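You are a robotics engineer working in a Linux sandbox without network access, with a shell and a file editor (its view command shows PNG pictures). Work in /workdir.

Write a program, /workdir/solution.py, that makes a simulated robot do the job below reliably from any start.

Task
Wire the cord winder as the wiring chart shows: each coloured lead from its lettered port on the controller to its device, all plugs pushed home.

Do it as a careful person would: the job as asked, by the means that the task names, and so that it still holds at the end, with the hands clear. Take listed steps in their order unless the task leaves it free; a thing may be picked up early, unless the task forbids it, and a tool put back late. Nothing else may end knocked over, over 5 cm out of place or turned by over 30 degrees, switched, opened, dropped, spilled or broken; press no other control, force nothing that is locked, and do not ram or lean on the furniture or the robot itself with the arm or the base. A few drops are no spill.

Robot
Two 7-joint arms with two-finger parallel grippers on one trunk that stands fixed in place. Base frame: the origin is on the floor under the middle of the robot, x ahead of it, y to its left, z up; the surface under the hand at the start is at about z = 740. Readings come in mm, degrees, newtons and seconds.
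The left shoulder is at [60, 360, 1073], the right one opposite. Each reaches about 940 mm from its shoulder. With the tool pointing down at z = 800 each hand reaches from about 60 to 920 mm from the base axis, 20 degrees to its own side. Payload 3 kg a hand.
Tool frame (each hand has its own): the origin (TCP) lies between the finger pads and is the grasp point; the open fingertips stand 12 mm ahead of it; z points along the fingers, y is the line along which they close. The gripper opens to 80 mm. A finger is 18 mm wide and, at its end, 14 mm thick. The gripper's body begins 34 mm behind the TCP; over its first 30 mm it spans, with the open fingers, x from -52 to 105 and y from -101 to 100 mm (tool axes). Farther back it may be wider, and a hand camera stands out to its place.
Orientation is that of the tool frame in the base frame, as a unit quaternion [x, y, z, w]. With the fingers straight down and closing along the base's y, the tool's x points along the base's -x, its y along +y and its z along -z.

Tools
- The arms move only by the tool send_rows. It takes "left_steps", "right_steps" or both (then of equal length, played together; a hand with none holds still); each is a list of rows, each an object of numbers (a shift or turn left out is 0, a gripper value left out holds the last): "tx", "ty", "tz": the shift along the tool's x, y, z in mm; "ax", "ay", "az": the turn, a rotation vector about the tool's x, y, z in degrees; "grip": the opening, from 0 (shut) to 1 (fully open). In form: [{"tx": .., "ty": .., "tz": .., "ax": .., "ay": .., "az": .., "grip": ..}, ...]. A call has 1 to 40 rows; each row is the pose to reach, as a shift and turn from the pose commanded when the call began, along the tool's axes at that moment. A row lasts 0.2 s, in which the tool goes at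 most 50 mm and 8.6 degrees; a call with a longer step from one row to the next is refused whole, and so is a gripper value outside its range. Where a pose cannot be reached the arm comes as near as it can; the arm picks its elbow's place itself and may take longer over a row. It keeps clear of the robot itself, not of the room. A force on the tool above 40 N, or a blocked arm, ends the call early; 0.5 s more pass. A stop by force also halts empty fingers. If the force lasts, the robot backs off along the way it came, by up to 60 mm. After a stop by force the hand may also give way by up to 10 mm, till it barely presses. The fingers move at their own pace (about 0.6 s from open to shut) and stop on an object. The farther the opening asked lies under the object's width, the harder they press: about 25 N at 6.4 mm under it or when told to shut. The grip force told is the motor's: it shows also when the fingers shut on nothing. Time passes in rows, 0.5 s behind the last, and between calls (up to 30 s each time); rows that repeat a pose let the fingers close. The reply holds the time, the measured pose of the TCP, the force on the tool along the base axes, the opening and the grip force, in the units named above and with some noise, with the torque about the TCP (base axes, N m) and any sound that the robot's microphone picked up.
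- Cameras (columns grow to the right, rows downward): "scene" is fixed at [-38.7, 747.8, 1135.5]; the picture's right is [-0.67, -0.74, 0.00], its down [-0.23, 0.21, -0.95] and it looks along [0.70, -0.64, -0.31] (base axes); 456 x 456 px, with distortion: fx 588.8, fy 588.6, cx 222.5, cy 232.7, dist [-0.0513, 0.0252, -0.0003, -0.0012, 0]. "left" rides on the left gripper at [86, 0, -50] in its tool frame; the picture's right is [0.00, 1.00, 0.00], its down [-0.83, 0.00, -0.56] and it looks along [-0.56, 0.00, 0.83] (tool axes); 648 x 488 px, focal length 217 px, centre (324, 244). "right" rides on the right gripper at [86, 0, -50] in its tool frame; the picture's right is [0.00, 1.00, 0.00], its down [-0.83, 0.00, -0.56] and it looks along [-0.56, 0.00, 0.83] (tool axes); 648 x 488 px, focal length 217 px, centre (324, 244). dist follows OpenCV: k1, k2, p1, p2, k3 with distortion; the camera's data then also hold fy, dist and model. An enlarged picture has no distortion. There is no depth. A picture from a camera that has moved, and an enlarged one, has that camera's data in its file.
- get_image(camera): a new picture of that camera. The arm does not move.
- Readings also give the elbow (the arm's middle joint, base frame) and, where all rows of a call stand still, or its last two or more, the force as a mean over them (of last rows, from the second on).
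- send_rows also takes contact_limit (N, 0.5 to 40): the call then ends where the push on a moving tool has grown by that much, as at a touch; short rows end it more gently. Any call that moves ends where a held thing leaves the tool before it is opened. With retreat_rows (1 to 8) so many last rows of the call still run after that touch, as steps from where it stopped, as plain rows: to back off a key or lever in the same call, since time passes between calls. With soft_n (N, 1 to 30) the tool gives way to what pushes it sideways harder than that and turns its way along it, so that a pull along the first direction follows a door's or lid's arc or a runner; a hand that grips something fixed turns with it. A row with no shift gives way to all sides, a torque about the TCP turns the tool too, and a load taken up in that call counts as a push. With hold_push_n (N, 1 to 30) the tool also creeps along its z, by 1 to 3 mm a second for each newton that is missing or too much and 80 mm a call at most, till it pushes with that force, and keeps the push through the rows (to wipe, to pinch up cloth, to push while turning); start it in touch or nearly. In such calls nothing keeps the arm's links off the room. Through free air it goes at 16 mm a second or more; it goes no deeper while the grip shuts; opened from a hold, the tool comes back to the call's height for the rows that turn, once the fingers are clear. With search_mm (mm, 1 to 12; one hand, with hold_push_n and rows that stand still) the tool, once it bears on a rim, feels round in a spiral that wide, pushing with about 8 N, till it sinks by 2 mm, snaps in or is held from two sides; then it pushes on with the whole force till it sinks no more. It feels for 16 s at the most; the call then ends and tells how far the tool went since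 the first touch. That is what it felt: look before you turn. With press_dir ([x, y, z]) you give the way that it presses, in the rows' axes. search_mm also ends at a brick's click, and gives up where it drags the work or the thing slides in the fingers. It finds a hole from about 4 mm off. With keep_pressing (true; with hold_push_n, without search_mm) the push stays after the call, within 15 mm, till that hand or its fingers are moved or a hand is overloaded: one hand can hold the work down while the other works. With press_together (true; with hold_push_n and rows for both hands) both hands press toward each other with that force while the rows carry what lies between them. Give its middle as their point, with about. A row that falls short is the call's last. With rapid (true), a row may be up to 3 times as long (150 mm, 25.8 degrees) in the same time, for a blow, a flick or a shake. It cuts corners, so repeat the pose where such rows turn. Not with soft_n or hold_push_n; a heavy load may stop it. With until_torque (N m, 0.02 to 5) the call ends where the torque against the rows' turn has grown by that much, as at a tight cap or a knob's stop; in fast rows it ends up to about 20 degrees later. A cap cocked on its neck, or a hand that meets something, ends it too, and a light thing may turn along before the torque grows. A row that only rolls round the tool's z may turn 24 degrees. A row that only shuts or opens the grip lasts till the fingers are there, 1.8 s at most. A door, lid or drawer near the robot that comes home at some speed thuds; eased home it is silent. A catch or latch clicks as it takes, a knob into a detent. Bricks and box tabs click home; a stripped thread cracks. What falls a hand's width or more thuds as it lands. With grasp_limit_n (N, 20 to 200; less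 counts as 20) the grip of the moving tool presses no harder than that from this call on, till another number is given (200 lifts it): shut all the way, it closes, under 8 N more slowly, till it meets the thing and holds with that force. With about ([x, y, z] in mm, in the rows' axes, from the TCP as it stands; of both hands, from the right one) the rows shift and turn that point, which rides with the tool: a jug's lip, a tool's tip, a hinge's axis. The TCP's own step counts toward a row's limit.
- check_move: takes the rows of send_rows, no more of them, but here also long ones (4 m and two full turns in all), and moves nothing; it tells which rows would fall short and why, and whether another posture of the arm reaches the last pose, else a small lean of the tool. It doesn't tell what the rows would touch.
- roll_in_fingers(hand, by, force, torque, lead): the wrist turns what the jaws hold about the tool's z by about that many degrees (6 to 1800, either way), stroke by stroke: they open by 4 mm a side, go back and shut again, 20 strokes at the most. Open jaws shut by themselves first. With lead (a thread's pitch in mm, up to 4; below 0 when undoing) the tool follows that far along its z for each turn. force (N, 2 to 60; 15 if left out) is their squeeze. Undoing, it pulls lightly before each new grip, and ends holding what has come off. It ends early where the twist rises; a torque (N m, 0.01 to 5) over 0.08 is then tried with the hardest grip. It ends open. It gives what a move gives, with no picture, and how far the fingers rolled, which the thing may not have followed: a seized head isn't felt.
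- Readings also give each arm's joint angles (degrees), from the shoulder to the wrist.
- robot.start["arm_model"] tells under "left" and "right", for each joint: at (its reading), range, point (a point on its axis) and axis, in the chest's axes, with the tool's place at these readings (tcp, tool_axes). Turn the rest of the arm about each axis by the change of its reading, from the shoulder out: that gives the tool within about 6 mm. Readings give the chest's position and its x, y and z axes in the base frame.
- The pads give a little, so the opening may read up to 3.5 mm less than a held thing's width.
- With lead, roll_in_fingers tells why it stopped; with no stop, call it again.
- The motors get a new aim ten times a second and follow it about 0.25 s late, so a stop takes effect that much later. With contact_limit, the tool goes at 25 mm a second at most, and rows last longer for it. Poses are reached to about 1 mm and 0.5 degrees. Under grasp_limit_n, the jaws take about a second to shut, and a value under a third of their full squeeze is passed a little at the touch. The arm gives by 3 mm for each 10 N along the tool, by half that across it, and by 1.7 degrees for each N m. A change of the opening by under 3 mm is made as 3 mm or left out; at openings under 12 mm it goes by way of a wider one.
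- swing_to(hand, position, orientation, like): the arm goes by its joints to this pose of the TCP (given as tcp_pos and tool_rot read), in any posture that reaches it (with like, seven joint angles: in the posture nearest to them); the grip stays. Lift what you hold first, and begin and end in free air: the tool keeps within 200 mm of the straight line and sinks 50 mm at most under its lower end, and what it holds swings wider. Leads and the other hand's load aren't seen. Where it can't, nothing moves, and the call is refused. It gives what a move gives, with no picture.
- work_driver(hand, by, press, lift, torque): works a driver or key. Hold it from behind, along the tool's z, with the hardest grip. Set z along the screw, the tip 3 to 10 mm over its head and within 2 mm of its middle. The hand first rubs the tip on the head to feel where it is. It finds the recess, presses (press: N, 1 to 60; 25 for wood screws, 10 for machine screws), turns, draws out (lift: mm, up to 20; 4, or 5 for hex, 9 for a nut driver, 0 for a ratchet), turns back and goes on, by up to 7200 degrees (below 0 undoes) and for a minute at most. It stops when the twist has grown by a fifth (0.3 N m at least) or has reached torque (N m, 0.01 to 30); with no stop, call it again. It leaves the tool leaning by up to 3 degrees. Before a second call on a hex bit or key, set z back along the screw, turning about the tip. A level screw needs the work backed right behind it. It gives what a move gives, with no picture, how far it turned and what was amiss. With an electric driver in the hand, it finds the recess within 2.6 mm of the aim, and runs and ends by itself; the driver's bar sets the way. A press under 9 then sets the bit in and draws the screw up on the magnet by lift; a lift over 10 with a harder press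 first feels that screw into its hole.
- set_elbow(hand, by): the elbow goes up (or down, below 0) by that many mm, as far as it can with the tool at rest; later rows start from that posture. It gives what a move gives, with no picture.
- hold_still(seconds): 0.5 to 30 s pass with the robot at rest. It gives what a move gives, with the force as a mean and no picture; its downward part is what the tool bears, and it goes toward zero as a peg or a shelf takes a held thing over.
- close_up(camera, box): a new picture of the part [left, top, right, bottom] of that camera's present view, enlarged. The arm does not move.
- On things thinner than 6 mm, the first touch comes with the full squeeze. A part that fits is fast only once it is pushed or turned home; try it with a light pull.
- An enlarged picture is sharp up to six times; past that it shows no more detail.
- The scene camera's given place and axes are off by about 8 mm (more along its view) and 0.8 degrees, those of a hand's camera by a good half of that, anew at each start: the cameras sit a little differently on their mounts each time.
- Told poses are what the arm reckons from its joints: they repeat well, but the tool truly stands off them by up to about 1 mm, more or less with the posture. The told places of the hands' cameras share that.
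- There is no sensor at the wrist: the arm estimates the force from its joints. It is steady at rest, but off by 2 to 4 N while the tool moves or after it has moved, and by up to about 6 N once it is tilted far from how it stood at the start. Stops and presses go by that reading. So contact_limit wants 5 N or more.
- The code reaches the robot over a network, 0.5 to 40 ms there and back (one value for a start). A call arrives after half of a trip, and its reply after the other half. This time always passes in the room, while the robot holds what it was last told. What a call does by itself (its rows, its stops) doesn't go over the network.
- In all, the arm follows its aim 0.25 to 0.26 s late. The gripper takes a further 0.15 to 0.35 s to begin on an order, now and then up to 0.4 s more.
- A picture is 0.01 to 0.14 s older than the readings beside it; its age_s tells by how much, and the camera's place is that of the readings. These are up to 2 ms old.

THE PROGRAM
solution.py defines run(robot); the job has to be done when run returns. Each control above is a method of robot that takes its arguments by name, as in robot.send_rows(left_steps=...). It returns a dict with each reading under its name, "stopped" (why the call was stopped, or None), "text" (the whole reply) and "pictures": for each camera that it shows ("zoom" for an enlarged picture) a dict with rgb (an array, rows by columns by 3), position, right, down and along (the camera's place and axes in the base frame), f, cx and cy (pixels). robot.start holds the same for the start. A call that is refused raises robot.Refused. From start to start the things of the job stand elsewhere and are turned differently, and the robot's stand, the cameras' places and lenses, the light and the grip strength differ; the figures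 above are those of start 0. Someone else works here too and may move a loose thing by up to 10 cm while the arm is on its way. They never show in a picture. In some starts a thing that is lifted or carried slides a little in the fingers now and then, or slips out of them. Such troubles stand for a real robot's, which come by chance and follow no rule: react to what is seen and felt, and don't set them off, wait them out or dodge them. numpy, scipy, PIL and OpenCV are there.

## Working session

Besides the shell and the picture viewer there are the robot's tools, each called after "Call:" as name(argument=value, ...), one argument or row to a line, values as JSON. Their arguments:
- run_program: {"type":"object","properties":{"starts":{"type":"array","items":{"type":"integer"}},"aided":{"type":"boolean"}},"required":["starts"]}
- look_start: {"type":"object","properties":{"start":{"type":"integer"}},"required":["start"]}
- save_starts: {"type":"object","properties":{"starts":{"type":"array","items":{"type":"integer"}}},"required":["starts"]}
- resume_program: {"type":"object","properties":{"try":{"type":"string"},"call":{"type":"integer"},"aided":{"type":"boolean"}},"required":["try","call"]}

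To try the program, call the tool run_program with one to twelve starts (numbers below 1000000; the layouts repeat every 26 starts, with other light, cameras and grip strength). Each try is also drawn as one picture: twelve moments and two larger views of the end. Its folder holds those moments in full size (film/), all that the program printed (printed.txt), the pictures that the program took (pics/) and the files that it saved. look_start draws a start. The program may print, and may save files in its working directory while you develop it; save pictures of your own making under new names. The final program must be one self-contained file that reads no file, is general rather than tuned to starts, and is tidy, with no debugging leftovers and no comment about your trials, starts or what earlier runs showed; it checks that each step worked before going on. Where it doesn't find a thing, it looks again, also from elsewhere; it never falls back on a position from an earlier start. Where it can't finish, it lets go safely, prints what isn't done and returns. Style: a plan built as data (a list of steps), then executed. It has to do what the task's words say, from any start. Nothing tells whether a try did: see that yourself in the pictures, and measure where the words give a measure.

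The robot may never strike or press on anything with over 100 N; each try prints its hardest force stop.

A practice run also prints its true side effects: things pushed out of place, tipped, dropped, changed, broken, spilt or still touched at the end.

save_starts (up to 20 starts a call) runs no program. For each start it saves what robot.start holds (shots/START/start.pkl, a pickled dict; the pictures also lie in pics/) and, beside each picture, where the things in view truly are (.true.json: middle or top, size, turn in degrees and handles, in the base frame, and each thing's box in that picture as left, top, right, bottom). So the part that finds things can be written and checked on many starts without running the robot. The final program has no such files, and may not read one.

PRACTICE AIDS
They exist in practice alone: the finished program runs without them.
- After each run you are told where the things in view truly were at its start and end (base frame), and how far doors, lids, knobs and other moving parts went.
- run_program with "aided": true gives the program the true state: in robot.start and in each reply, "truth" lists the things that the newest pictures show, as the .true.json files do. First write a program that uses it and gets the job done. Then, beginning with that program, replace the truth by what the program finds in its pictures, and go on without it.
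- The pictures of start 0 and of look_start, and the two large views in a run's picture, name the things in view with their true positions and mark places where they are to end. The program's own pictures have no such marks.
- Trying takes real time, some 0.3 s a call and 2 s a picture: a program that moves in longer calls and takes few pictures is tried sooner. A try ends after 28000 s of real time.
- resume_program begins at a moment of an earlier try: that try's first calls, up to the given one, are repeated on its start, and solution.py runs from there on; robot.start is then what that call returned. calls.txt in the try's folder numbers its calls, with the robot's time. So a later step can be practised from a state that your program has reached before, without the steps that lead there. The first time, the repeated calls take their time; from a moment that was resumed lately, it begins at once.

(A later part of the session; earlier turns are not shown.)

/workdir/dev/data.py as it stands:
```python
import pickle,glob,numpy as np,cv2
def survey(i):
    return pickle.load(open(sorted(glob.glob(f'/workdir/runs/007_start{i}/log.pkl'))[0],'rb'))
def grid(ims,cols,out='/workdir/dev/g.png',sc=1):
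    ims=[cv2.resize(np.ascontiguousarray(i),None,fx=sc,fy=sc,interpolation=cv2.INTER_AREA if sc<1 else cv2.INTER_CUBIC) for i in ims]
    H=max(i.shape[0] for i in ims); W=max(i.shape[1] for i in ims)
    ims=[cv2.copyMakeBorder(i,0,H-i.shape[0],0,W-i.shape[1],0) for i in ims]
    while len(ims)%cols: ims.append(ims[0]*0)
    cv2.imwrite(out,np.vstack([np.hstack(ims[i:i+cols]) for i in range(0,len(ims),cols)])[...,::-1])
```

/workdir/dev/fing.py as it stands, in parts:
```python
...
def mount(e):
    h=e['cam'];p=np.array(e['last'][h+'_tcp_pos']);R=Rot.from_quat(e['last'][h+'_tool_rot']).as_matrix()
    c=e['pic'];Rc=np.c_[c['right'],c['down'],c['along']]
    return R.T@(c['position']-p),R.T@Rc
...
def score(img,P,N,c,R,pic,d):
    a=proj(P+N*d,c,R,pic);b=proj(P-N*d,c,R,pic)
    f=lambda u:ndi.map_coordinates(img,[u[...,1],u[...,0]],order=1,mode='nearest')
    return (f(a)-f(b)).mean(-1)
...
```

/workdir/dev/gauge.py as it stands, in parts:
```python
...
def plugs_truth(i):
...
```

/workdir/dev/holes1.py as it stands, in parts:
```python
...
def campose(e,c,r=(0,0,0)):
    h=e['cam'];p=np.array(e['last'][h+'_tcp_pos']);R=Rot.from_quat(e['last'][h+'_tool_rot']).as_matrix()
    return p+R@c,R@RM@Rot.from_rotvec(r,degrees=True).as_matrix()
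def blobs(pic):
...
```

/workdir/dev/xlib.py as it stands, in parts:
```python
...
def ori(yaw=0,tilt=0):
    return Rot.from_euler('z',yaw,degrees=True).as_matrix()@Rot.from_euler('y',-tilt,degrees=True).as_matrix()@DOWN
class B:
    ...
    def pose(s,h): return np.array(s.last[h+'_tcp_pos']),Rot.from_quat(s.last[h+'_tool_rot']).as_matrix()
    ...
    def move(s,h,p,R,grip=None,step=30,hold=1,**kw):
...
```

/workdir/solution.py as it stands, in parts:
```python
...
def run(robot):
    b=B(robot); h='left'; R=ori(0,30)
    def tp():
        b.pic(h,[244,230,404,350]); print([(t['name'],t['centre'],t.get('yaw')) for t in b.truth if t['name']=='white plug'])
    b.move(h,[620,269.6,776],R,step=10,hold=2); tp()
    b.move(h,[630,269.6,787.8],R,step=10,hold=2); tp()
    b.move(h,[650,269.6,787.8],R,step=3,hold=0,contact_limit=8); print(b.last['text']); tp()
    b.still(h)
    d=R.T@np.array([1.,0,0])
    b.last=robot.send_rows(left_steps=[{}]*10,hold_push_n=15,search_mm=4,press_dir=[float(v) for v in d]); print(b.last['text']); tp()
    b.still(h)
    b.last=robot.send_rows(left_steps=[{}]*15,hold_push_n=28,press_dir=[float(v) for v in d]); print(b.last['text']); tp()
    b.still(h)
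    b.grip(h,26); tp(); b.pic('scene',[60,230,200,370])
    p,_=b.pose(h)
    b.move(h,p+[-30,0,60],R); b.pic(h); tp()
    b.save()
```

View /workdir/dev/g.png

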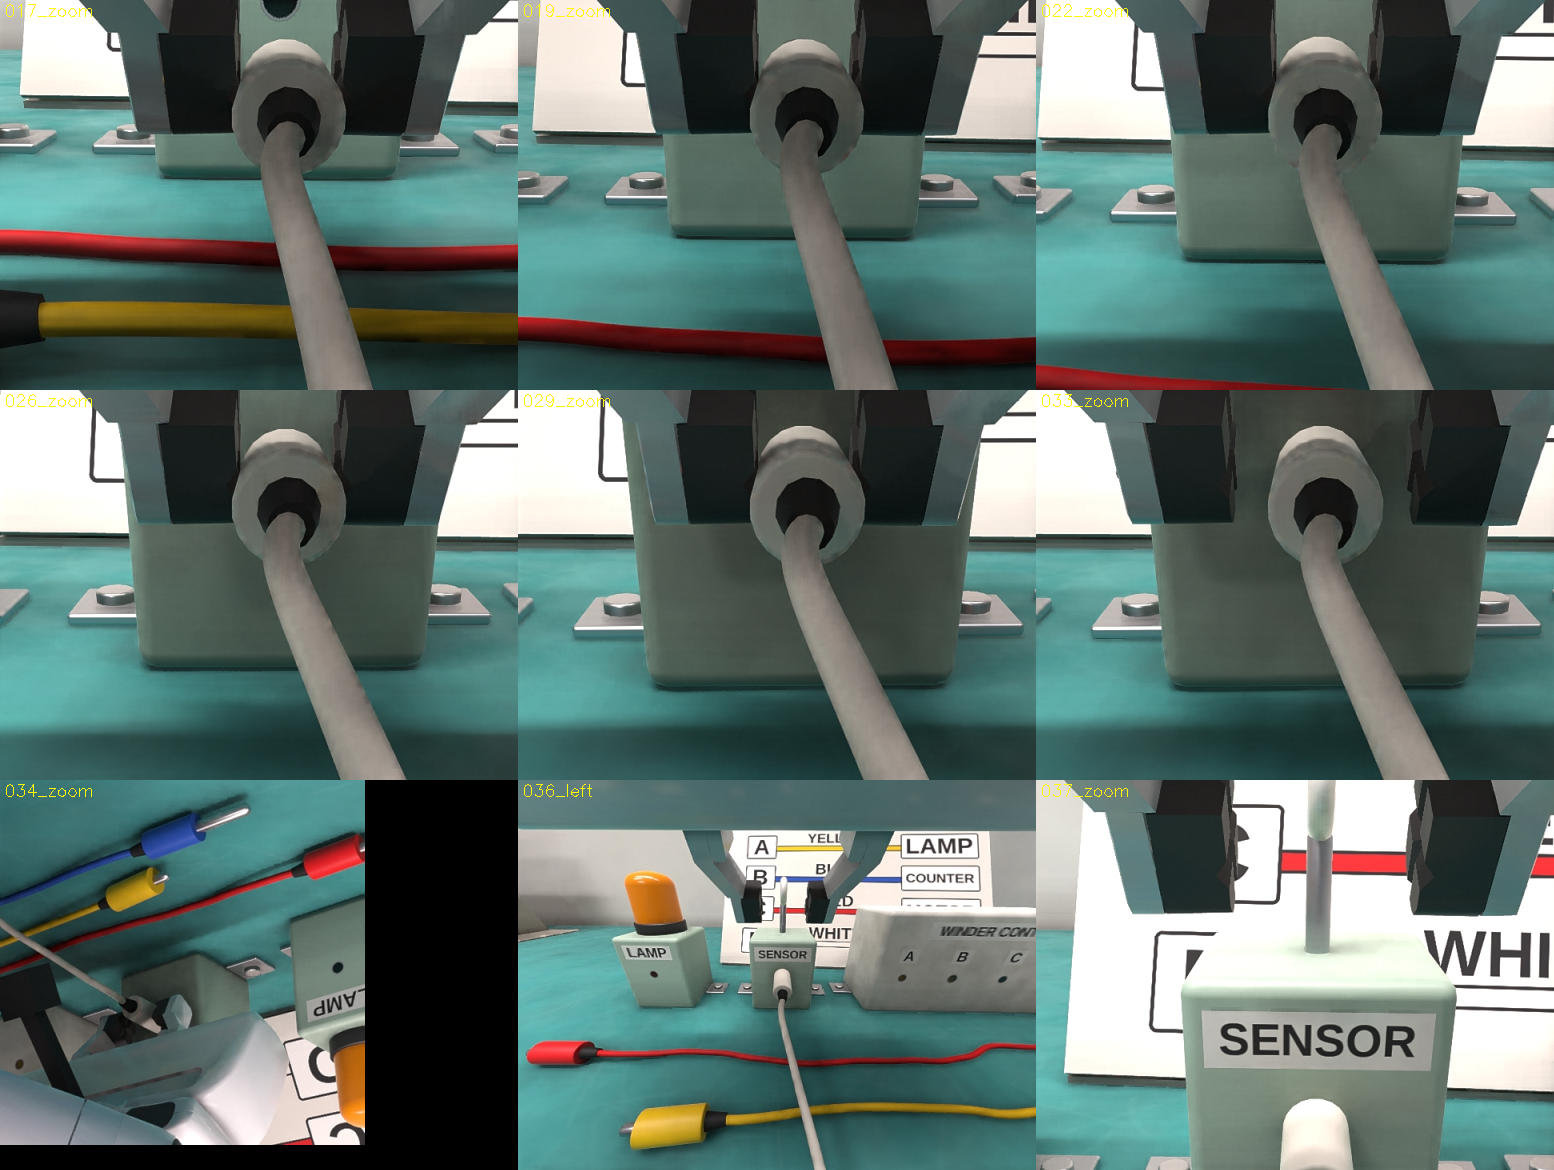

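```bash
cd /workdir; cat > /tmp/t.py <<'EOF'
import sys; sys.path.insert(0,'/workdir/dev')
from holes1 import *
W=np.array(pickle.load(open('/workdir/dev/world_cal.pkl','rb')))
S=np.array([0,120,231,277,323,369,485,620.])
X=np.array([697,797,697,697,797,797,797,797,697,697,697,797])-9.6;Y=[390,240,240,240,240,340,290,390,240,290,240,390]
out=[]
for i in range(12):
    rays=[[] for _ in S]
    for e in survey(i):
        if e['tag'] not in('row0','row1','top','open'): continue
        w=W[2*i+(e['cam']=='right')];p,R=campose(e,w[:3],w[3:6]);pic=e['pic'];b=blobs(pic)
        for k,s in enumerate(S):
            q=(np.array([X[i],Y[i]-s,779.5])-p)@R;u=q[:2]/q[2]*217.1+[323.5,243.5]
            j=np.linalg.norm(b-u,axis=1).argmin()
            if np.linalg.norm(b[j]-u)<7 and u[1]<300:
                d=R@np.r_[(b[j]-[323.5,243.5])/217.1,1];rays[k].append((p,d/np.linalg.norm(d)))
    P=[]
    for r in rays:
        A=sum(np.eye(3)-np.outer(d,d) for p,d in r);bb=sum((np.eye(3)-np.outer(d,d))@p for p,d in r)
        P.append(np.linalg.solve(A,bb) if len(r)>2 else np.full(3,np.nan))
    out.append(np.array(P)-[X[i],Y[i],0])
out=np.array(out);print(np.nanmedian(out,0).T);print(np.nanstd(out,0).T);print(np.isnan(out[...,0]).sum(0))
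s=pickle.load(open('/workdir/shots/0/start.pkl','rb'));print(s.keys());print(s['arm_model']['left'])
print({(round(p['f'],1),p['cx'],p['cy'],'dist' in p) for i in range(26) for c,p in pickle.load(open(f'/workdir/shots/{i}/start.pkl','rb'))['pictures'].items() if c!='scene'})
print(np.array([np.r_[s['left_tcp_pos'],s['right_tcp_pos']] for s in [pickle.load(open(f'/workdir/shots/{i}/start.pkl','rb')) for i in range(26)]]).T.round())
EOF
python /tmp/t.py
cat > dev/e6.py <<'EOF'
def run(robot):
    b=B(robot); b.show=lambda *a:None
    def chk(h,poses):
        p0,R0=b.pose(h); rows=[]
        for p,R in poses:
            rows.append(dict(zip(['tx','ty','tz','ax','ay','az'],map(float,np.r_[R0.T@(np.array(p)-p0),Rot.from_matrix(R0.T@R).as_rotvec(degrees=True)]))))
        t=time.time(); r=robot.check_move(**{h+'_steps':rows}); return r
    b.move('left',[450,520,950],ori(0,0)); b.move('right',[600,-250,900],ori(0,0))
    print(chk('right',[([770,159,788],ori(0,25))]))
    print(chk('right',[([770,0,788],ori(0,25)),([770,300,788],ori(0,25)),([970,400,788],ori(0,25))]))
    def ok(h,x,y,yaw,tilt=25):
        return chk(h,[([x,y,900],ori(yaw*.5,tilt)),([x,y,850],ori(yaw,tilt)),([x,y,756],ori(yaw,tilt))])
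    print(ok('right',600,-200,90))
    print(ok('right',600,-200,-170))
EOF
cat dev/xlib.py dev/e6.py > solution.py
```

```text
[[  -0.51   -0.69   -0.66   -0.63   -0.54   -0.43   -0.47   -0.36]
 [  -0.52 -120.41 -231.28 -277.24 -323.21 -369.11 -485.12 -620.13]
 [ 779.52  779.52  779.55  779.55  779.46  779.5   779.53  779.58]]
[[0.73 0.57 0.54 0.52 0.54 0.57 0.65 0.9 ]
 [0.33 0.16 0.19 0.2  0.23 0.23 0.26 0.52]
 [0.26 0.26 0.25 0.22 0.19 0.2  0.23 0.32]]
[1 0 0 0 0 0 0 0]
dict_keys(['stopped', 'text', 'time', 'left_tcp_pos', 'left_tool_rot', 'left_ft_force', 'left_ft_torque', 'left_width', 'left_grip_force', 'left_joint angles', 'left_elbow', 'right_tcp_pos', 'right_tool_rot', 'right_ft_force', 'right_ft_torque', 'right_width', 'right_grip_force', 'right_joint angles', 'right_elbow', 'chest position', 'chest axes', 'pictures', 'arm_model'])
{'at': [8.4, -18.89, 7.96, 139.8, 3.0, 58.93, 14.38], 'range': [[-164.0, 164.0], [-99.0, 99.0], [-164.0, 164.0], [6.0, 174.0], [-164.0, 164.0], [-33.0, 179.0], [-209.0, 119.0]], 'point': [[60.0, 360.0, 0.0], [60.0, 360.0, 0.0], [-41.2, 374.9, 299.0], [33.6, 352.4, 325.4], [392.4, 255.9, 198.0], [392.4, 255.9, 198.0], [477.6, 234.0, 91.0]], 'axis': [[0.0, 0.0, -1.0], [0.1461, 0.9893, 0.0], [0.3203, -0.0473, -0.9461], [0.2743, 0.9606, 0.0448], [-0.8299, 0.2129, 0.5157], [0.2485, 0.9686, 0.0], [-0.0003, 0.0001, 1.0]], 'slides': [False, False, False, False, False, False, False], 'tcp': [477.7, 234.0, -9.0], 'tool_axes': [[-1.0, 0.0, -0.0003], [0.0, 1.0, -0.0001], [0.0003, -0.0001, -1.0]]}
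{(217.1, 324.0, 244.0, False)}
[[ 478.  623.  541.  547.  658.  490.  523.  529.  490.  468.  591.  426.  534.  634.  518.  546.  496.  610.  467.  568.  595.  615.  616.  582.  587.  644.]
 [ 234.  263.  141.  123.  163.  270.  152.  321.  167.  213.  191.  292.  192.  195.  190.  249.  257.  220.  237.  133.  251.  331.  312.  302.  247.  165.]
 [1064. 1049. 1037. 1031. 1125. 1109. 1124. 1081. 1121. 1091. 1107. 1054. 1111. 1070. 1108. 1126. 1032. 1036. 1112. 1077. 1051. 1128. 1128. 1024. 1095. 1124.]
 [ 613.  603.  506.  615.  432.  505.  598.  500.  592.  583.  622.  634.  520.  482.  582.  583.  565.  574.  587.  551.  549.  496.  551.  528.  559.  472.]
 [-125. -293. -262. -305. -285. -212. -234. -181. -311. -219. -317. -248. -293. -264. -294. -121. -192. -381. -331. -361. -212. -148. -228. -179. -289. -241.]
 [1100. 1041. 1066. 1020. 1124. 1119. 1119. 1103. 1040. 1084. 1077. 1019. 1114. 1041. 1083. 1086. 1128. 1080. 1019. 1128. 1081. 1116. 1093. 1107. 1024. 1052.]]
```

Call:
run_program(
  starts=[0],
)

```text
start 0: the program ran to its end; ended at 5 s after 6 calls; force stops 0; side effects: none; picture: runs/009_start0/film.png
truly, at the start (base frame, mm): red lead middle [635.0, 146.0, 743.0]; red plug middle [626.0, 424.0, 747.0], turned 2.0 degrees; red plug middle [673.0, -124.0, 748.0], turned -144.0 degrees; blue lead middle [548.0, 95.0, 743.0]; blue plug middle [550.0, 382.0, 747.0], turned 1.0 degrees; blue plug middle [544.0, -194.0, 747.0], turned 1.0 degrees; yellow lead middle [618.0, 48.0, 744.0]; yellow plug middle [586.0, 323.0, 747.0], turned -174.0 degrees; yellow plug middle [654.0, -227.0, 747.0], turned 9.0 degrees; white lead middle [491.0, 153.0, 743.0]; white plug middle [492.0, 441.0, 747.0], turned 1.0 degrees; white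 plug middle [489.0, -135.0, 747.0], turned 175.0 degrees
truly, at the end (base frame, mm): red lead middle [635.0, 146.0, 743.0]; red plug middle [626.0, 424.0, 747.0], turned 2.0 degrees; red plug middle [673.0, -124.0, 748.0], turned -144.0 degrees; blue lead middle [548.0, 95.0, 743.0]; blue plug middle [550.0, 382.0, 747.0], turned 1.0 degrees; blue plug middle [544.0, -194.0, 747.0], turned 1.0 degrees; yellow lead middle [618.0, 48.0, 744.0]; yellow plug middle [586.0, 323.0, 747.0], turned -174.0 degrees; yellow plug middle [654.0, -227.0, 747.0], turned 9.0 degrees; white lead middle [491.0, 153.0, 743.0]; white plug middle [492.0, 441.0, 747.0], turned 1.0 degrees; white plug middle [489.0, -135.0, 747.0], turned 175.0 degrees; red bobbin middle [577.0, -529.0, 766.0], turned -90.0 degrees; red bobbin middle [657.0, -529.0, 766.0], turned -90.0 degrees; new cork brake disc middle [567.0, 780.0, 745.0], turned -90.0 degrees; white bobbin middle [657.0, -597.0, 766.0], turned -90.0 degrees
{'stopped': None, 'text': 'right hand would fall short: row 1 (row 1: the arm is stretched; short by 24.0 mm and 1.0 degrees; no clear posture reaches the last pose from here)', 'right hand would fall short': 'row 1 (row 1: the arm is stretched; short by 24.0 mm and 1.0 degrees; no clear posture reaches the last pose from here)', 'pictures': {}}
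{'stopped': None, 'text': 'right hand would fall short: row 2, 3 (row 2: the arm is stretched; short by 171.0 mm and 0.0 degrees; no clear posture reaches the last pose from here)', 'right hand would fall short': 'row 2, 3 (row 2: the arm is stretched; short by 171.0 mm and 0.0 degrees; no clear posture reaches the last pose from here)', 'pictures': {}}
{'stopped': None, 'text': 'every row is in reach', 'every row is in reach': '', 'pictures': {}}
{'stopped': None, 'text': 'right hand would fall short: row 2, 3 (row 2: joint 2, 7 at its end (1 is at the shoulder); short by 16.0 mm and 28.0 degrees; another posture of the arm reaches the last pose)', 'right hand would fall short': 'row 2, 3 (row 2: joint 2, 7 at its end (1 is at the shoulder); short by 16.0 mm and 28.0 degrees; another posture of the arm reaches the last pose)', 'pictures': {}}
```

```bash
cd /workdir; df -h . | tail -1; du -sh runs; cat > dev/p1_base.py <<'EOF'
"""Wire the cord winder: plug each coloured lead into its controller port and its device.

Lengths are in mm, angles in degrees, forces in N.  A tool pose is (x, y, z, yaw, tilt): the fingers
point down, leaning by `tilt` toward the heading `yaw`, and the hand's camera trails behind them.
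"""
from collections import Counter
from dataclasses import dataclass

import cv2
import numpy as np
from scipy import ndimage, optimize
from scipy.spatial.transform import Rotation

# The wiring chart: port, lead, device.
CHART = [("A", "yellow", "lamp"), ("B", "blue", "counter"), ("C", "red", "motor"), ("D", "white", "sensor")]
LEAD_OF = {socket: lead for port, lead, device in CHART for socket in (port, device)}

# The machine, in its own axes: x into its front, y to the left, origin at the lamp's socket.
SOCKET_Y = {"lamp": 0, "sensor": -120, "A": -231, "B": -277, "C": -323, "D": -369, "counter": -485, "motor": -620}
SOCKET_HEIGHT = 40
HOUSINGS = [  # lowest and highest corner
    ((0, -28, -40), (60, 28, 32)), ((10, -20, 32), (50, 20, 82)),
    ((0, -148, -40), (60, -92, 32)), ((15, -126, 32), (45, -114, 85)),
    ((0, -393, -40), (100, -207, 57)),
    ((0, -518, -40), (65, -452, 32)), ((5, -512, 32), (60, -458, 53)),
    ((0, -659, -40), (78, -581, 39)), ((12, -647, 39), (66, -593, 106)),
    ((18, -680, -40), (100, 48, -32)),
]

# The leads.
PLUG_RADIUS, PLUG_HALF = 7.5, 15.0
PIN_LENGTH = {"red": 10, "yellow": 10, "blue": 30, "white": 30}
CABLE_SPAN = 470

# The hands.
CAMERA_PLACE = np.array([86.0, 0.0, -50.0])
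CAMERA_AXES = Rotation.from_euler("YZ", [-34.17, 90], degrees=True).as_matrix()
UP = np.array([0.0, 0.0, 1.0])


class Setback(Exception):
    """A step did not work this time."""


# ---------------------------------------------------------------- geometry

def tool_axes(yaw, tilt):
    return Rotation.from_euler("ZY", [yaw, -tilt], degrees=True).as_matrix() @ np.diag([-1.0, 1.0, -1.0])


def heading(yaw, pitch=0.0):
    yaw, pitch = np.radians(yaw), np.radians(pitch)
    return np.array([np.cos(yaw) * np.cos(pitch), np.sin(yaw) * np.cos(pitch), np.sin(pitch)])


def wrap(angle, middle=0.0):
    return (angle - middle + 180) % 360 - 180 + middle


def lattice(*axes):
    """All combinations of the given coordinates, one point per row."""
    return np.stack(np.meshgrid(*axes, indexing="ij"), -1).reshape(-1, len(axes)).astype(float)


def ramp(value, zero, one):
    return np.clip((value - zero) / (one - zero), 0, 1)


def climb(score, start, stride):
    """The nearest maximum of score."""
    simplex = np.vstack([start, start + np.eye(len(start)) * stride])
    options = {"initial_simplex": simplex, "xatol": 0.02, "fatol": np.inf}
    return optimize.minimize(lambda x: -score(x), start, method="Nelder-Mead", options=options).x


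@dataclass
class Machine:
    """The row of housings: where its origin is and how it is turned."""
    origin: np.ndarray
    yaw: float

    @property
    def axes(self):
        return np.column_stack([heading(self.yaw), heading(self.yaw + 90), UP])

    def to_base(self, points):
        return np.asarray(points, float) @ self.axes.T + self.origin

    def to_own(self, points):
        return (points - self.origin) @ self.axes

    def socket(self, name):
        return self.to_base([0, SOCKET_Y[name], 0])


@dataclass
class Plug:
    """A loose plug: the middle of its body and the heading of its pin."""
    lead: str
    centre: np.ndarray
    yaw: float
    likeness: float = 1.0


# ---------------------------------------------------------------- pictures

class View:
    """A picture with the pose of its camera."""

    def __init__(self, picture, position, axes):
        self.rgb = picture["rgb"].astype(np.float32)
        self.focal = picture["f"]
        self.middle = np.array([picture["cx"], picture["cy"]]) - 0.5
        self.position, self.axes = position, axes

    def project(self, points):
        seen = (points - self.position) @ self.axes
        return seen[..., :2] / np.maximum(seen[..., 2:], 1) * self.focal + self.middle

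    def rays(self, pixels):
        rays = np.column_stack([(pixels - self.middle) / self.focal, np.ones(len(pixels))]) @ self.axes.T
        return rays / np.linalg.norm(rays, axis=1, keepdims=True)

    def onto_plane(self, pixels, point, normal):
        rays = self.rays(pixels)
        return self.position + rays * ((point - self.position) @ normal / (rays @ normal))[:, None]

    def sample(self, image, points):
        return sample(image, self.project(points))


def sample(image, pixels):
    return ndimage.map_coordinates(image, [pixels[..., 1], pixels[..., 0]], order=1)


def colour_maps(rgb):
    """How much each pixel looks like each lead, and like the teal table top."""
    r, g, b = np.moveaxis(rgb + 4, -1, 0)
    red = ramp(1 - g / r, 0.3, 0.55)
    yellow = ramp(1 - b / g, 0.2, 0.5) * (1 - red)
    blue = ramp(1 - g / b, 0.22, 0.42) * (1 - red)
    grey = ramp(r / g, 0.66, 0.88)
    plain = (1 - yellow) * (1 - blue) * (1 - red)
    return {"red": red, "yellow": yellow, "blue": blue,
            "white": plain * grey * ramp(g, 50, 90), "table": plain * (1 - grey)}


def camera_place(view, origin, axes):
    """Where a hand's camera sits in the tool frame, from the outline of the fully opened pads."""
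    edges = [(lattice([8.35], [s * 49.5], np.linspace(-3.2, 9.7, 10)), (0, s, 0)) for s in (1, -1)]
    edges += [(lattice(np.linspace(-7.2, 7, 10), [s * 48.24], [-4.5]), (0, s, 0)) for s in (1, -1)]
    edges += [(lattice([8.35], s * np.linspace(42.5, 47, 5), [10.97]), (0, 0, 1)) for s in (1, -1)]
    edges += [(lattice([-8.6], s * np.linspace(42.4, 46, 5), [-4.54]), (-1, 0, 0)) for s in (1, -1)]
    points = np.vstack([edge for edge, _ in edges]) @ axes.T + origin
    outward = np.vstack([np.tile(normal, (len(edge), 1)) for edge, normal in edges]) @ axes.T
    brightness = np.minimum(view.rgb.max(2), 160)

    def contrast(shift, image, gap):
        outline = points - (shift @ axes.T)[..., None, :]
        return (view.sample(image, outline + gap * outward) - view.sample(image, outline - gap * outward)).mean(-1)

    shifts = lattice(*[np.arange(-18, 19)] * 3)
    shift = shifts[contrast(shifts, ndimage.gaussian_filter(brightness, 1.5), 1.5).argmax()]
    sharp = ndimage.gaussian_filter(brightness, 0.6)
    for gap in (0.8, 0.4):
        shift = climb(lambda x: contrast(x, sharp, gap), shift, 0.4)
    return (view.position - origin) @ axes + shift


def dark_spots(view, size):
    """The middles of dark round spots that are about `size` pixels wide."""
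    grey = view.rgb.mean(2)
    surround = cv2.morphologyEx(grey, cv2.MORPH_CLOSE, np.ones((2 * size + 1, 2 * size + 1)))
    darkness = 1 - grey / np.maximum(surround, 20)
    count, labels, stats, _ = cv2.connectedComponentsWithStats((darkness > 0.35).astype(np.uint8))
    spots = [label for label, (_, _, w, h, area) in enumerate(stats)
             if label and 0.14 < area / size ** 2 < 2.5 and area > 0.5 * w * h and max(w, h) < 2.2 * min(w, h)]
    middles = ndimage.center_of_mass(np.clip(darkness - 0.1, 0, 0.5), ndimage.grey_dilation(labels, 3), spots)
    return np.array(middles).reshape(-1, 2)[:, ::-1]


def find_machine(views, table):
    """Fit the row of eight sockets to the dark spots in the views; None if they do not match."""
    row = np.array([[0, y, 0] for y in SOCKET_Y.values()], float)
    spots = [np.vstack([dark_spots(view, 6), view.middle]) for view in views]
    points = [view.onto_plane(seen, UP * (table + SOCKET_HEIGHT), UP) for view, seen in zip(views, spots)]
    points = [seen[np.linalg.norm(seen - view.position, axis=1) < 500] for view, seen in zip(views, points)]

    def support(yaw):
        offsets = row @ Machine(None, yaw).axes.T
        origins = (np.vstack(points)[:, None] - offsets).reshape(-1, 3)
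        gaps = [np.linalg.norm((origins[:, None, None] + offsets[:, None] - seen) / [12, 7, 1], axis=-1)
                for seen in points]
        votes = sum((1 - gap.min(-1, initial=1) ** 2).sum(1) for gap in gaps)
        return votes.max(initial=0), yaw, origins[votes.argmax()]

    def misses(x):
        sockets = Machine(x[:3], x[3]).to_base(row)
        gaps = np.array([[min(seen - pixel, key=np.linalg.norm) for pixel in view.project(sockets)]
                         for view, seen in zip(views, spots)])
        return gaps

    _, yaw, origin = max(map(support, np.arange(-15, 16)), key=lambda result: result[0])
    x = np.r_[origin, yaw]
    for tolerance in (6, 3):
        matched = np.linalg.norm(misses(x), axis=-1) < tolerance
        if (matched.sum(0) >= 2).sum() < 6:
            return None
        x = optimize.least_squares(lambda x: misses(x)[matched].ravel(), x, loss="soft_l1").x
    return Machine(x[:3], x[3])


def outside_body(view, rays, centre, axis):
    """By how much each ray misses a plug's body; negative where it hits."""
    offset = view.position - centre
    offset_along, rays_along = offset @ axis, rays @ axis
    offset_across, rays_across = offset - offset_along * axis, rays - rays_along[:, None] * axis
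    slant = np.maximum((rays_across ** 2).sum(1), 1e-6)
    depth = -(rays_across @ offset_across) / slant
    distance = np.linalg.norm(offset_across + depth[:, None] * rays_across, axis=1)
    chord = np.sqrt(np.maximum(PLUG_RADIUS ** 2 - distance ** 2, 0) / slant) * abs(rays_along)
    past_end = abs(offset_along + depth * rays_along) - chord - PLUG_HALF
    return np.maximum(distance - PLUG_RADIUS, past_end * np.sqrt(slant))


def fit_plug(view, maps, lead, centre):
    """Fit a lying plug to the patch of colour near `centre`; its rear is the end with the black sleeve."""
    around = view.project(centre + lattice([-28, 28], [-28, 28], [-8, 8]))
    low, high = np.maximum(around.min(0), 0), np.minimum(around.max(0), view.rgb.shape[1::-1])
    stride = max(1, int(max(high - low) / 80))
    pixels = lattice(*[np.arange(int(a), int(b), stride) for a, b in zip(low, high)])
    rays, colour = view.rays(pixels), sample(maps[lead], pixels)
    weight = colour - sample(maps["table"], pixels) - 0.3 * (1 - colour)
    blur = 0.6 * stride * np.linalg.norm(centre - view.position) / view.focal

    def outside(x):
        return outside_body(view, rays, np.r_[x[:2], centre[2]], heading(4 * x[2]))

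    def cover(x):
        return weight @ (1 - np.tanh(outside(x) / blur))

    x = climb(cover, max((np.r_[centre[:2], yaw / 4] for yaw in range(0, 180, 15)), key=cover), 2.5)
    centre, yaw, miss = np.r_[x[:2], centre[2]], 4 * x[2], outside(x)
    inner, rim = miss < -1, (miss > 3) & (miss < 8)
    likeness = colour @ inner / max(inner.sum(), 1) - colour @ rim / max(rim.sum(), 1)
    stub = np.arange(18, 24)[:, None] * heading(yaw)
    front, rear = (np.percentile(view.sample(view.rgb.max(2), centre + UP + s * stub), 25) for s in (1, -1))
    likeness -= 0.4 * ramp(min(front, rear), 70, 130)
    plug = Plug(lead, centre, wrap(yaw if front > rear else yaw + 180), likeness)
    plug.ends = (front, rear)
    return plug


class TableMap:
    """The table in front of the machine as seen from above, one cell per mm, with the loose plugs on it."""
    X, Y = np.arange(-300, 80), np.arange(-920, 300)

    def __init__(self, views, machine, table, hidden):
        self.machine = machine
        self.height = table + PLUG_RADIUS
        cells = machine.to_base(lattice(self.X, self.Y, [self.height - machine.origin[2]]))
        self.cells = cells.reshape(len(self.X), len(self.Y), 3)
        floor = self.cells - UP * (PLUG_RADIUS - 2)
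        maps = [colour_maps(view.rgb) for view in views]
        masks = [self.clear_sight(view, hidden) for view in views]
        self.bare = np.max([view.sample(seen["table"] * mask, floor) for view, seen, mask in zip(views, maps, masks)], 0)
        self.edge = np.argmax((self.bare > 0.5).mean(1) > 0.4)
        found = [plug for view, seen, mask in zip(views, maps, masks) for plug in self.plugs_in(view, seen, mask)]
        self.plugs = []
        for plug in sorted(found, key=lambda plug: -plug.likeness):
            if all(other.lead != plug.lead or np.linalg.norm(other.centre - plug.centre) > 14 for other in self.plugs):
                self.plugs.append(plug)

    def clear_sight(self, view, hidden):
        mask = np.ones(view.rgb.shape[:2], np.float32)
        for corners in hidden:
            outline = view.project(self.machine.to_base(lattice(*zip(*corners))))
            cv2.fillConvexPoly(mask, cv2.convexHull(outline.round().astype(np.int32)), 0)
        return mask

    def plugs_in(self, view, maps, mask):
        maps = {name: image * mask for name, image in maps.items()}
        for lead in PIN_LENGTH:
            colour = view.sample(maps[lead], self.cells)
            colour[:self.edge + 2] = 0
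            filled = ndimage.gaussian_filter(colour, 5)
            peaks = np.argwhere((filled > 0.52) & (filled == ndimage.maximum_filter(filled, 31)))
            wide = ndimage.uniform_filter(colour, 51)
            for row, column in sorted(peaks, key=lambda peak: wide[tuple(peak)])[:5]:
                plug = fit_plug(view, maps, lead, self.cells[row, column])
                if plug.likeness > 0.35:
                    yield plug
EOF
cat > /tmp/t.py <<'EOF'
import sys,time; sys.path.insert(0,'/workdir/dev')
from p1_base import *
from data import survey,grid
from gauge import plugs_truth
from fing import RM
import pickle
np.set_printoptions(precision=1,suppress=True,linewidth=200)
print(abs(RM-CAMERA_AXES).max())
W=np.array(pickle.load(open('/workdir/dev/world_cal.pkl','rb')))
ims=[]
for i in range(12):
    L=survey(i);mount={}
    def frame(e):
        h=e['cam'];return np.array(e['last'][h+'_tcp_pos']),Rotation.from_quat(e['last'][h+'_tool_rot']).as_matrix()
    def view(e,c=None):
        p,R=frame(e);return View(e['pic'],p+R@(mount[e['cam']] if c is None else c),R@CAMERA_AXES)
    t=time.time()
    for e in L:
        if e['tag']=='open': mount[e['cam']]=camera_place(view(e,CAMERA_PLACE),*frame(e))
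    t1=time.time()
    m=find_machine([view(e) for e in L if e['tag'] in('row0','row1')],740);t2=time.time()
    T=TableMap([view(e) for e in L if e['tag']=='top'],m,740,HOUSINGS);t3=time.time()
    print(i,mount['left']-W[2*i,:3],mount['right']-W[2*i+1,:3],m.origin,round(m.yaw,2),'edge',T.X[T.edge],'t %.1f %.1f %.1f'%(t1-t,t2-t1,t3-t2))
    tr=plugs_truth(i);s=''
    for p in T.plugs:
        c=min([t for t in tr if t[0]==p.lead],key=lambda t:np.linalg.norm(t[1]-p.centre))
        d=(p.centre-c[1])[:2];s+=f" {p.lead[0]}{p.likeness:.2f}({d[0]:.0f},{d[1]:.0f},{wrap(p.yaw-np.degrees(np.arctan2(c[2][1],c[2][0]))):.0f}|{p.ends[0]:.0f},{p.ends[1]:.0f})"
    print('   ',len(T.plugs),s)
    ims.append(np.repeat((T.bare[::-1,::-1,None]*255).astype(np.uint8),3,2))
grid(ims[:6],2,sc=.7)
EOF
python /tmp/t.py
```

```text
/dev/vda        252G  1.8G   80G   3% /
317M	runs
1.1102230246251565e-16
0 [-0.2  1.4  1. ] [0.2 0.6 0.5] [690.6 388.9 779.6] -0.53 edge -240 t 1.4 0.9 1.3
    10  y0.99(2,-0,1|198,50) y0.99(-1,0,2|45,183) b0.95(-1,1,-1|42,190) r0.93(3,-1,1|124,65) b0.93(3,0,-2|187,66) w0.89(0,0,-1|39,223) r0.89(-2,-0,-6|53,109) w0.86(4,1,-1|166,72) r0.53(-19,-403,-52|70,89) r0.40(-97,-405,-63|84,94)
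1 [ 0.5  1.3 -0.7] [-1.7  1.5 -1.9] [791.1 238.8 778. ] -0.23 edge -243 t 1.3 0.8 1.3
    10  b1.00(-1,-1,1|57,228) y0.99(0,-1,2|50,111) y0.99(-1,1,-2|235,42) b0.99(1,-0,-3|246,57) r0.98(0,-2,1|47,107) w0.96(-0,-1,-0|50,163) w0.95(-0,3,0|206,47) r0.94(-2,0,-2|207,42) r0.54(62,-285,-28|75,78) r0.52(-18,-286,-32|67,81)
2 [-0.1 -0.6 -0.2] [-0.7 -0.3  0.4] [687.2 239.4 779.1] 0.1 edge -240 t 1.3 1.4 1.2
    9  y0.97(-1,1,2|104,40) y0.97(-1,-0,-1|36,129) w0.96(-0,-1,0|45,171) w0.95(-0,-0,1|182,35) r0.95(1,-1,-1|181,27) b0.95(1,-1,0|140,31) b0.95(0,-1,0|40,112) r0.94(1,-2,4|40,102) r0.73(15,-258,-111|72,64)
3 [-0.6  0.2 -0.3] [-0.4 -0.9  0.5] [684.5 240.  778.1] 0.22 edge -239 t 1.3 0.8 1.2
    8  y0.99(-0,1,1|38,91) y0.99(-3,-0,2|177,36) w0.97(-0,-0,2|40,199) w0.96(-1,1,-1|225,48) b0.95(-2,0,0|195,41) b0.94(-0,0,1|46,198) r0.93(-4,0,1|247,42) r0.92(-1,1,1|44,103)
4 [-0.3  1.  -0.2] [-0.5 -1.  -0.5] [787.3 239.3 779.7] -0.01 edge -300 t 1.3 0.7 1.4
    12  y0.99(-1,-0,4|182,49) y0.98(-1,-0,-0|57,127) r0.96(-0,-1,-1|178,40) w0.96(-1,-1,0|53,193) w0.96(-0,-1,0|221,45) r0.95(-1,-1,-0|56,115) b0.90(0,-1,-0|212,43) b0.90(-1,-0,2|55,174) w0.38(268,-221,55|105,108) r0.38(-72,-289,-107|107,95) r0.36(17,-305,140|96,79) w0.35(284,282,-46|127,123)
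5 [ 0.1 -0.7  0. ] [0.6 0.4 0.3] [786.9 339.8 779.2] 0.2 edge -248 t 1.2 0.6 1.3
    10  r1.00(-0,-0,1|68,183) r0.99(-2,1,2|190,52) b0.99(-1,-0,0|242,59) b0.99(0,-0,1|48,213) y0.94(-0,0,1|50,202) y0.94(-4,0,1|145,63) w0.90(-2,-0,0|250,59) w0.89(-0,-1,-1|41,213) r0.45(-24,-251,-27|82,101) r0.37(56,-252,-19|98,109)
6 [-0.3  0.4 -0.7] [0.6 1.5 0.3] [786.4 288.6 779.9] -0.22 edge -240 t 1.1 1.0 1.6
    9  r0.99(-2,-2,-0|184,54) r0.98(-0,-0,3|63,129) b0.98(-1,0,-0|66,152) b0.98(-1,-1,-0|114,41) w0.96(-2,-0,1|155,70) y0.94(-4,-2,-2|111,60) y0.93(1,1,-0|54,231) r0.43(13,-260,-23|92,97) r0.35(-59,-274,143|105,75)
7 [-0.1  2.5  0.1] [0.3 0.5 0. ] [784.9 390.8 779.7] 0.04 edge -300 t 1.3 0.7 1.8
    11  r0.99(-0,2,-2|53,123) b0.98(-1,0,-0|228,63) r0.97(-2,0,-3|135,63) b0.95(-0,2,-0|48,162) y0.92(2,3,-1|44,177) y0.89(-2,-0,-2|149,64) w0.86(-1,1,0|193,75) w0.84(1,3,-0|35,228) r0.46(73,-269,172|83,80) r0.45(-6,-268,164|81,80) w0.45(292,-387,81|96,99)
8 [ 0.3 -0.2  0. ] [ 0.8 -0.5  1.3] [688.7 240.2 778.4] 0.05 edge -241 t 1.3 0.8 1.1
    9  y0.98(1,-2,1|48,100) r0.97(1,0,-1|144,32) y0.96(0,0,-0|172,33) b0.96(0,0,1|174,36) r0.95(0,-2,0|44,95) w0.95(1,1,-0|231,33) b0.95(1,-2,2|48,133) w0.92(1,-2,2|48,149) r0.87(68,-277,-124|89,76)
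9 [0.3 1.7 0.1] [-1.2 -0.8 -0.4] [686.4 288.6 779.5] -0.24 edge -239 t 1.2 0.6 1.1
    10  y1.00(-0,1,2|42,97) y1.00(-2,-1,0|187,43) r0.99(-0,0,2|43,107) r0.99(-2,-1,1|229,46) b0.96(-3,-1,1|134,40) r0.95(-18,-263,84|0,91) w0.95(0,1,2|28,196) b0.94(-1,0,-0|49,142) w0.94(-1,0,-1|208,52) r0.37(73,-303,-32|61,85)
10 [-0.7  1.  -0.2] [-0.4  0.2  0.5] [686.  238.5 779.9] 0.07 edge -253 t 1.3 0.7 1.1
    9  r0.99(-1,-2,2|183,50) y0.97(0,0,-0|42,119) w0.96(-1,-2,1|242,48) r0.95(0,-0,1|48,86) y0.95(-2,-1,-0|146,72) w0.95(1,-0,-1|50,184) b0.94(-0,-2,1|216,46) b0.93(0,-0,1|52,135) r0.60(60,-257,-96|84,76)
11 [0.3 0.3 0.4] [1.2 0.3 1.1] [786.2 390.4 781.2] 0.09 edge -239 t 1.1 0.7 1.4
    11  b1.00(2,1,2|59,211) b0.99(-1,-1,1|247,46) r0.97(4,2,1|54,216) r0.96(-1,0,-1|130,52) w0.93(3,1,1|50,236) w0.91(-1,-0,-1|215,53) y0.90(3,2,-3|46,191) y0.88(-1,-1,-2|133,57) r0.50(23,-349,166|84,79) r0.42(-56,-350,-21|82,85) y0.39(-7,83,1|56,72)
```

```bash
cd /workdir; cat > dev/main.py <<'EOF'
"""Wire the cord winder: plug each coloured lead into its controller port and its device.

Lengths are in mm, angles in degrees, forces in N.  A tool pose is (x, y, z, yaw, tilt): the fingers
point down, leaning by `tilt` toward the heading `yaw`, and the hand's camera trails behind them.
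"""
import copy
from collections import Counter
from dataclasses import dataclass

import cv2
import numpy as np
from scipy import ndimage, optimize
from scipy.spatial.transform import Rotation

# The wiring chart: port, lead, device.
CHART = [("A", "yellow", "lamp"), ("B", "blue", "counter"), ("C", "red", "motor"), ("D", "white", "sensor")]
LEAD_OF = {socket: lead for port, lead, device in CHART for socket in (port, device)}
OTHER_END = {a: b for port, _, device in CHART for a, b in ((port, device), (device, port))}

# The machine, in its own axes: x into its front, y to the left, origin at the lamp's socket.
SOCKET_Y = {"lamp": 0, "sensor": -120, "A": -231, "B": -277, "C": -323, "D": -369, "counter": -485, "motor": -620}
SOCKET_HEIGHT = 40
HOUSINGS = [  # lowest and highest corner
    ((0, -28, -40), (60, 28, 32)), ((10, -20, 32), (50, 20, 82)),
    ((0, -148, -40), (60, -92, 32)), ((15, -126, 32), (45, -114, 85)),
    ((0, -393, -40), (100, -207, 57)),
    ((0, -518, -40), (65, -452, 32)), ((5, -512, 32), (60, -458, 53)),
    ((0, -659, -40), (78, -581, 39)), ((12, -647, 39), (66, -593, 106)),
    ((18, -680, -40), (100, 48, -32)),
]

# The leads.
PLUG_RADIUS, PLUG_HALF, SLEEVE_LENGTH = 7.5, 15.0, 10.0
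PIN_LENGTH = {"red": 10, "yellow": 10, "blue": 30, "white": 30}
CABLE_SPAN = 470

# The hands.
CAMERA_PLACE = np.array([86.0, 0.0, -50.0])
CAMERA_AXES = Rotation.from_euler("YZ", [-34.17, 90], degrees=True).as_matrix()
UP = np.array([0.0, 0.0, 1.0])
GRASP_TILT = 25
GRASP_OPENING, PINCH_OPENING = 28, 42
GRASP_SETBACK = 7
TRAVEL_HEIGHT, CARRY_HEIGHT = 170, 72
TURNING_ROOM = 140


class Setback(Exception):
    """A step did not work this time."""


# ---------------------------------------------------------------- geometry

def tool_axes(yaw, tilt):
    return Rotation.from_euler("ZY", [yaw, -tilt], degrees=True).as_matrix() @ np.diag([-1.0, 1.0, -1.0])


def heading(yaw, pitch=0.0):
    yaw, pitch = np.radians(yaw), np.radians(pitch)
    return np.array([np.cos(yaw) * np.cos(pitch), np.sin(yaw) * np.cos(pitch), np.sin(pitch)])


def wrap(angle, middle=0.0):
    return (angle - middle + 180) % 360 - 180 + middle


def shifted(pose, shift):
    return pose + np.r_[shift, 0, 0]


def at_height(pose, z):
    return np.r_[pose[:2], z, pose[3:]]


def lattice(*axes):
    """All combinations of the given coordinates, one point per row."""
    return np.stack(np.meshgrid(*axes, indexing="ij"), -1).reshape(-1, len(axes)).astype(float)


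def ramp(value, zero, one):
    return np.clip((value - zero) / (one - zero), 0, 1)


def climb(score, start, stride):
    """The nearest maximum of score."""
    simplex = np.vstack([start, start + np.eye(len(start)) * stride])
    options = {"initial_simplex": simplex, "xatol": 0.02, "fatol": np.inf}
    return optimize.minimize(lambda x: -score(x), start, method="Nelder-Mead", options=options).x


def fingertip_drop(tilt):
    """How far the lowest corner of the fingers lies under the TCP."""
    return 12.3 * np.cos(np.radians(tilt)) + 9 * np.sin(np.radians(abs(tilt)))


def hand_outline(pose, opening):
    """Points on the lower surfaces of a hand."""
    fingers = lattice([-9, 0, 9], opening / 2 + np.array([0, 7, 14]), [12, 4, -5])
    knuckles = lattice([-9, 9], [opening / 2 + 26], [-20])
    palm = np.vstack([lattice([-x, x], np.arange(0, 101, 10), [z]) for x, z in ((11, -34), (22, -46), (30, -90))])
    cases = np.vstack([lattice([x], [0, 11, 22], [z]) for x, z in ((-28, -44), (-52, -44), (-52, -62), (-52, -80),
                                                                  (70, -58), (88, -46), (108, -70))])
    half = np.vstack([fingers, knuckles, palm, cases])
    return np.vstack([half, half * [1, -1, 1]]) @ tool_axes(*pose[3:]).T + pose[:3]


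@dataclass
class Machine:
    """The row of housings: where its origin is and how it is turned."""
    origin: np.ndarray
    yaw: float

    @property
    def axes(self):
        return np.column_stack([heading(self.yaw), heading(self.yaw + 90), UP])

    @property
    def inward(self):
        return heading(self.yaw)

    def to_base(self, points):
        return np.asarray(points, float) @ self.axes.T + self.origin

    def to_own(self, points):
        return (points - self.origin) @ self.axes

    def socket(self, name):
        return self.to_base([0, SOCKET_Y[name], 0])

    def pose(self, x, y, z, tilt):
        """A tool pose that faces the machine; z is in the base frame."""
        return np.r_[self.to_base([x, y, 0])[:2], z, self.yaw, tilt]


@dataclass
class Plug:
    """A loose plug: the middle of its body and the heading of its pin."""
    lead: str
    centre: np.ndarray
    yaw: float
    likeness: float = 1.0

    def distance(self, points):
        """From each point to the plug's surface, its pin and sleeve included."""
        axis, offsets = heading(self.yaw), points - self.centre
        parts = ((-PLUG_HALF + 4, PLUG_HALF - 4, PLUG_RADIUS),
                 (-PLUG_HALF - SLEEVE_LENGTH, PLUG_HALF + PIN_LENGTH[self.lead], 3.5))
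        return np.min([np.linalg.norm(offsets - np.clip(offsets @ axis, rear, front)[:, None] * axis, axis=1) - radius
                       for rear, front, radius in parts], axis=0)


# ---------------------------------------------------------------- pictures

class View:
    """A picture from a hand's camera, with the poses of that hand and camera."""

    def __init__(self, picture, hand):
        self.rgb = picture["rgb"].astype(np.float32)
        self.focal = picture["f"]
        self.middle = np.array([picture["cx"], picture["cy"]]) - 0.5
        self.hand = hand.name
        self.tcp, self.tool = hand.frame()
        self.position, self.axes = self.tcp + self.tool @ hand.camera_place, self.tool @ hand.camera_axes

    def swivelled(self, turn):
        """This view with its camera turned about the TCP by a rotation vector in the tool's axes."""
        view, rotation = copy.copy(self), Rotation.from_rotvec(self.tool @ turn, degrees=True).as_matrix()
        view.position, view.axes = self.tcp + rotation @ (self.position - self.tcp), rotation @ self.axes
        return view

    def project(self, points):
        seen = (points - self.position) @ self.axes
        return seen[..., :2] / np.maximum(seen[..., 2:], 1) * self.focal + self.middle

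    def rays(self, pixels):
        rays = np.column_stack([(pixels - self.middle) / self.focal, np.ones(len(pixels))]) @ self.axes.T
        return rays / np.linalg.norm(rays, axis=1, keepdims=True)

    def onto_plane(self, pixels, point, normal):
        rays = self.rays(pixels)
        return self.position + rays * ((point - self.position) @ normal / (rays @ normal))[:, None]

    def sample(self, image, points):
        return sample(image, self.project(points))


def sample(image, pixels):
    return ndimage.map_coordinates(image, [pixels[..., 1], pixels[..., 0]], order=1)


def colour_maps(rgb):
    """How much each pixel looks like each lead, and like the teal table top."""
    r, g, b = np.moveaxis(rgb + 4, -1, 0)
    red = ramp(1 - g / r, 0.3, 0.55)
    yellow = ramp(1 - b / g, 0.2, 0.5) * (1 - red)
    blue = ramp(1 - g / b, 0.22, 0.42) * (1 - red)
    grey = ramp(r / g, 0.66, 0.88)
    plain = (1 - yellow) * (1 - blue) * (1 - red)
    return {"red": red, "yellow": yellow, "blue": blue,
            "white": plain * grey * ramp(g, 50, 90), "table": plain * (1 - grey)}


def find_camera_shift(view):
    """How far the camera sits off its assumed place (tool axes), from the outline of the fully opened pads."""
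    edges = [(lattice([8.35], [s * 49.5], np.linspace(-3.2, 9.7, 10)), (0, s, 0)) for s in (1, -1)]
    edges += [(lattice(np.linspace(-7.2, 7, 10), [s * 48.24], [-4.5]), (0, s, 0)) for s in (1, -1)]
    edges += [(lattice([8.35], s * np.linspace(42.5, 47, 5), [10.97]), (0, 0, 1)) for s in (1, -1)]
    edges += [(lattice([-8.6], s * np.linspace(42.4, 46, 5), [-4.54]), (-1, 0, 0)) for s in (1, -1)]
    points = np.vstack([edge for edge, _ in edges]) @ view.tool.T + view.tcp
    outward = np.vstack([np.tile(normal, (len(edge), 1)) for edge, normal in edges]) @ view.tool.T
    brightness = np.minimum(view.rgb.max(2), 160)

    def contrast(shift, image, gap):
        outline = points - (shift @ view.tool.T)[..., None, :]
        return (view.sample(image, outline + gap * outward) - view.sample(image, outline - gap * outward)).mean(-1)

    shifts = lattice(*[np.arange(-18, 19)] * 3)
    shift = shifts[contrast(shifts, ndimage.gaussian_filter(brightness, 1.5), 1.5).argmax()]
    sharp = ndimage.gaussian_filter(brightness, 0.6)
    for gap in (0.8, 0.4):
        shift = climb(lambda x: contrast(x, sharp, gap), shift, 0.4)
    return shift


def dark_spots(view, size):
    """The middles of dark round spots that are about `size` pixels wide."""
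    grey = view.rgb.mean(2)
    surround = cv2.morphologyEx(grey, cv2.MORPH_CLOSE, np.ones((2 * size + 1, 2 * size + 1)))
    darkness = 1 - grey / np.maximum(surround, 20)
    _, labels, stats, _ = cv2.connectedComponentsWithStats((darkness > 0.35).astype(np.uint8))
    spots = [label for label, (_, _, w, h, area) in enumerate(stats)
             if label and 0.14 < area / size ** 2 < 2.5 and area > 0.5 * w * h and max(w, h) < 2.2 * min(w, h)]
    middles = ndimage.center_of_mass(np.clip(darkness - 0.1, 0, 0.5), ndimage.grey_dilation(labels, 3), spots)
    return np.array(middles).reshape(-1, 2)[:, ::-1]


def find_machine(views, table):
    """Fit the row of sockets to the dark spots in the views: the machine, and a swivel for each camera."""
    row = np.array([[0, y, 0] for y in SOCKET_Y.values()], float)
    spots = [np.vstack([dark_spots(view, 6), [0, 0]]) for view in views]
    points = [view.onto_plane(seen, UP * (table + SOCKET_HEIGHT), UP) for view, seen in zip(views, spots)]

    def support(yaw):
        offsets = row @ Machine(np.zeros(3), yaw).axes.T
        origins = (np.vstack(points)[:, None] - offsets).reshape(-1, 3)
        gaps = [np.linalg.norm((origins[:, None, None] + offsets[:, None] - seen) / [12, 7, 1], axis=-1)
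                for seen in points]
        votes = sum((1 - gap.min(-1, initial=1) ** 2).sum(1) for gap in gaps)
        return votes.max(), np.r_[origins[votes.argmax()], yaw, np.zeros(6)]

    def unpack(x):
        return Machine(x[:3], x[3]), {"left": x[4:7], "right": x[7:]}

    def misses(x):
        machine, swivels = unpack(x)
        pixels = [view.swivelled(swivels[view.hand]).project(machine.to_base(row)) for view in views]
        return np.array([[gaps[np.linalg.norm(gaps, axis=1).argmin()] for gaps in seen - wanted[:, None]]
                         for wanted, seen in zip(pixels, spots)])

    _, x = max(map(support, np.arange(-15, 16)), key=lambda result: result[0])
    for tolerance in (6, 3, 1.5):
        matched = np.linalg.norm(misses(x), axis=-1) < tolerance
        if (matched.sum(0) >= 2).sum() < 6:
            raise Setback("the row of sockets is not in sight")
        x = optimize.least_squares(lambda x: np.r_[misses(x)[matched].ravel() / 0.25, x[4:] / 0.3], x, loss="soft_l1").x
    return unpack(x)


def outside_body(view, rays, centre, axis):
    """By how much each ray misses a plug's body; negative where it hits."""
    offset = view.position - centre
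    offset_along, rays_along = offset @ axis, rays @ axis
    offset_across, rays_across = offset - offset_along * axis, rays - rays_along[:, None] * axis
    slant = np.maximum((rays_across ** 2).sum(1), 1e-6)
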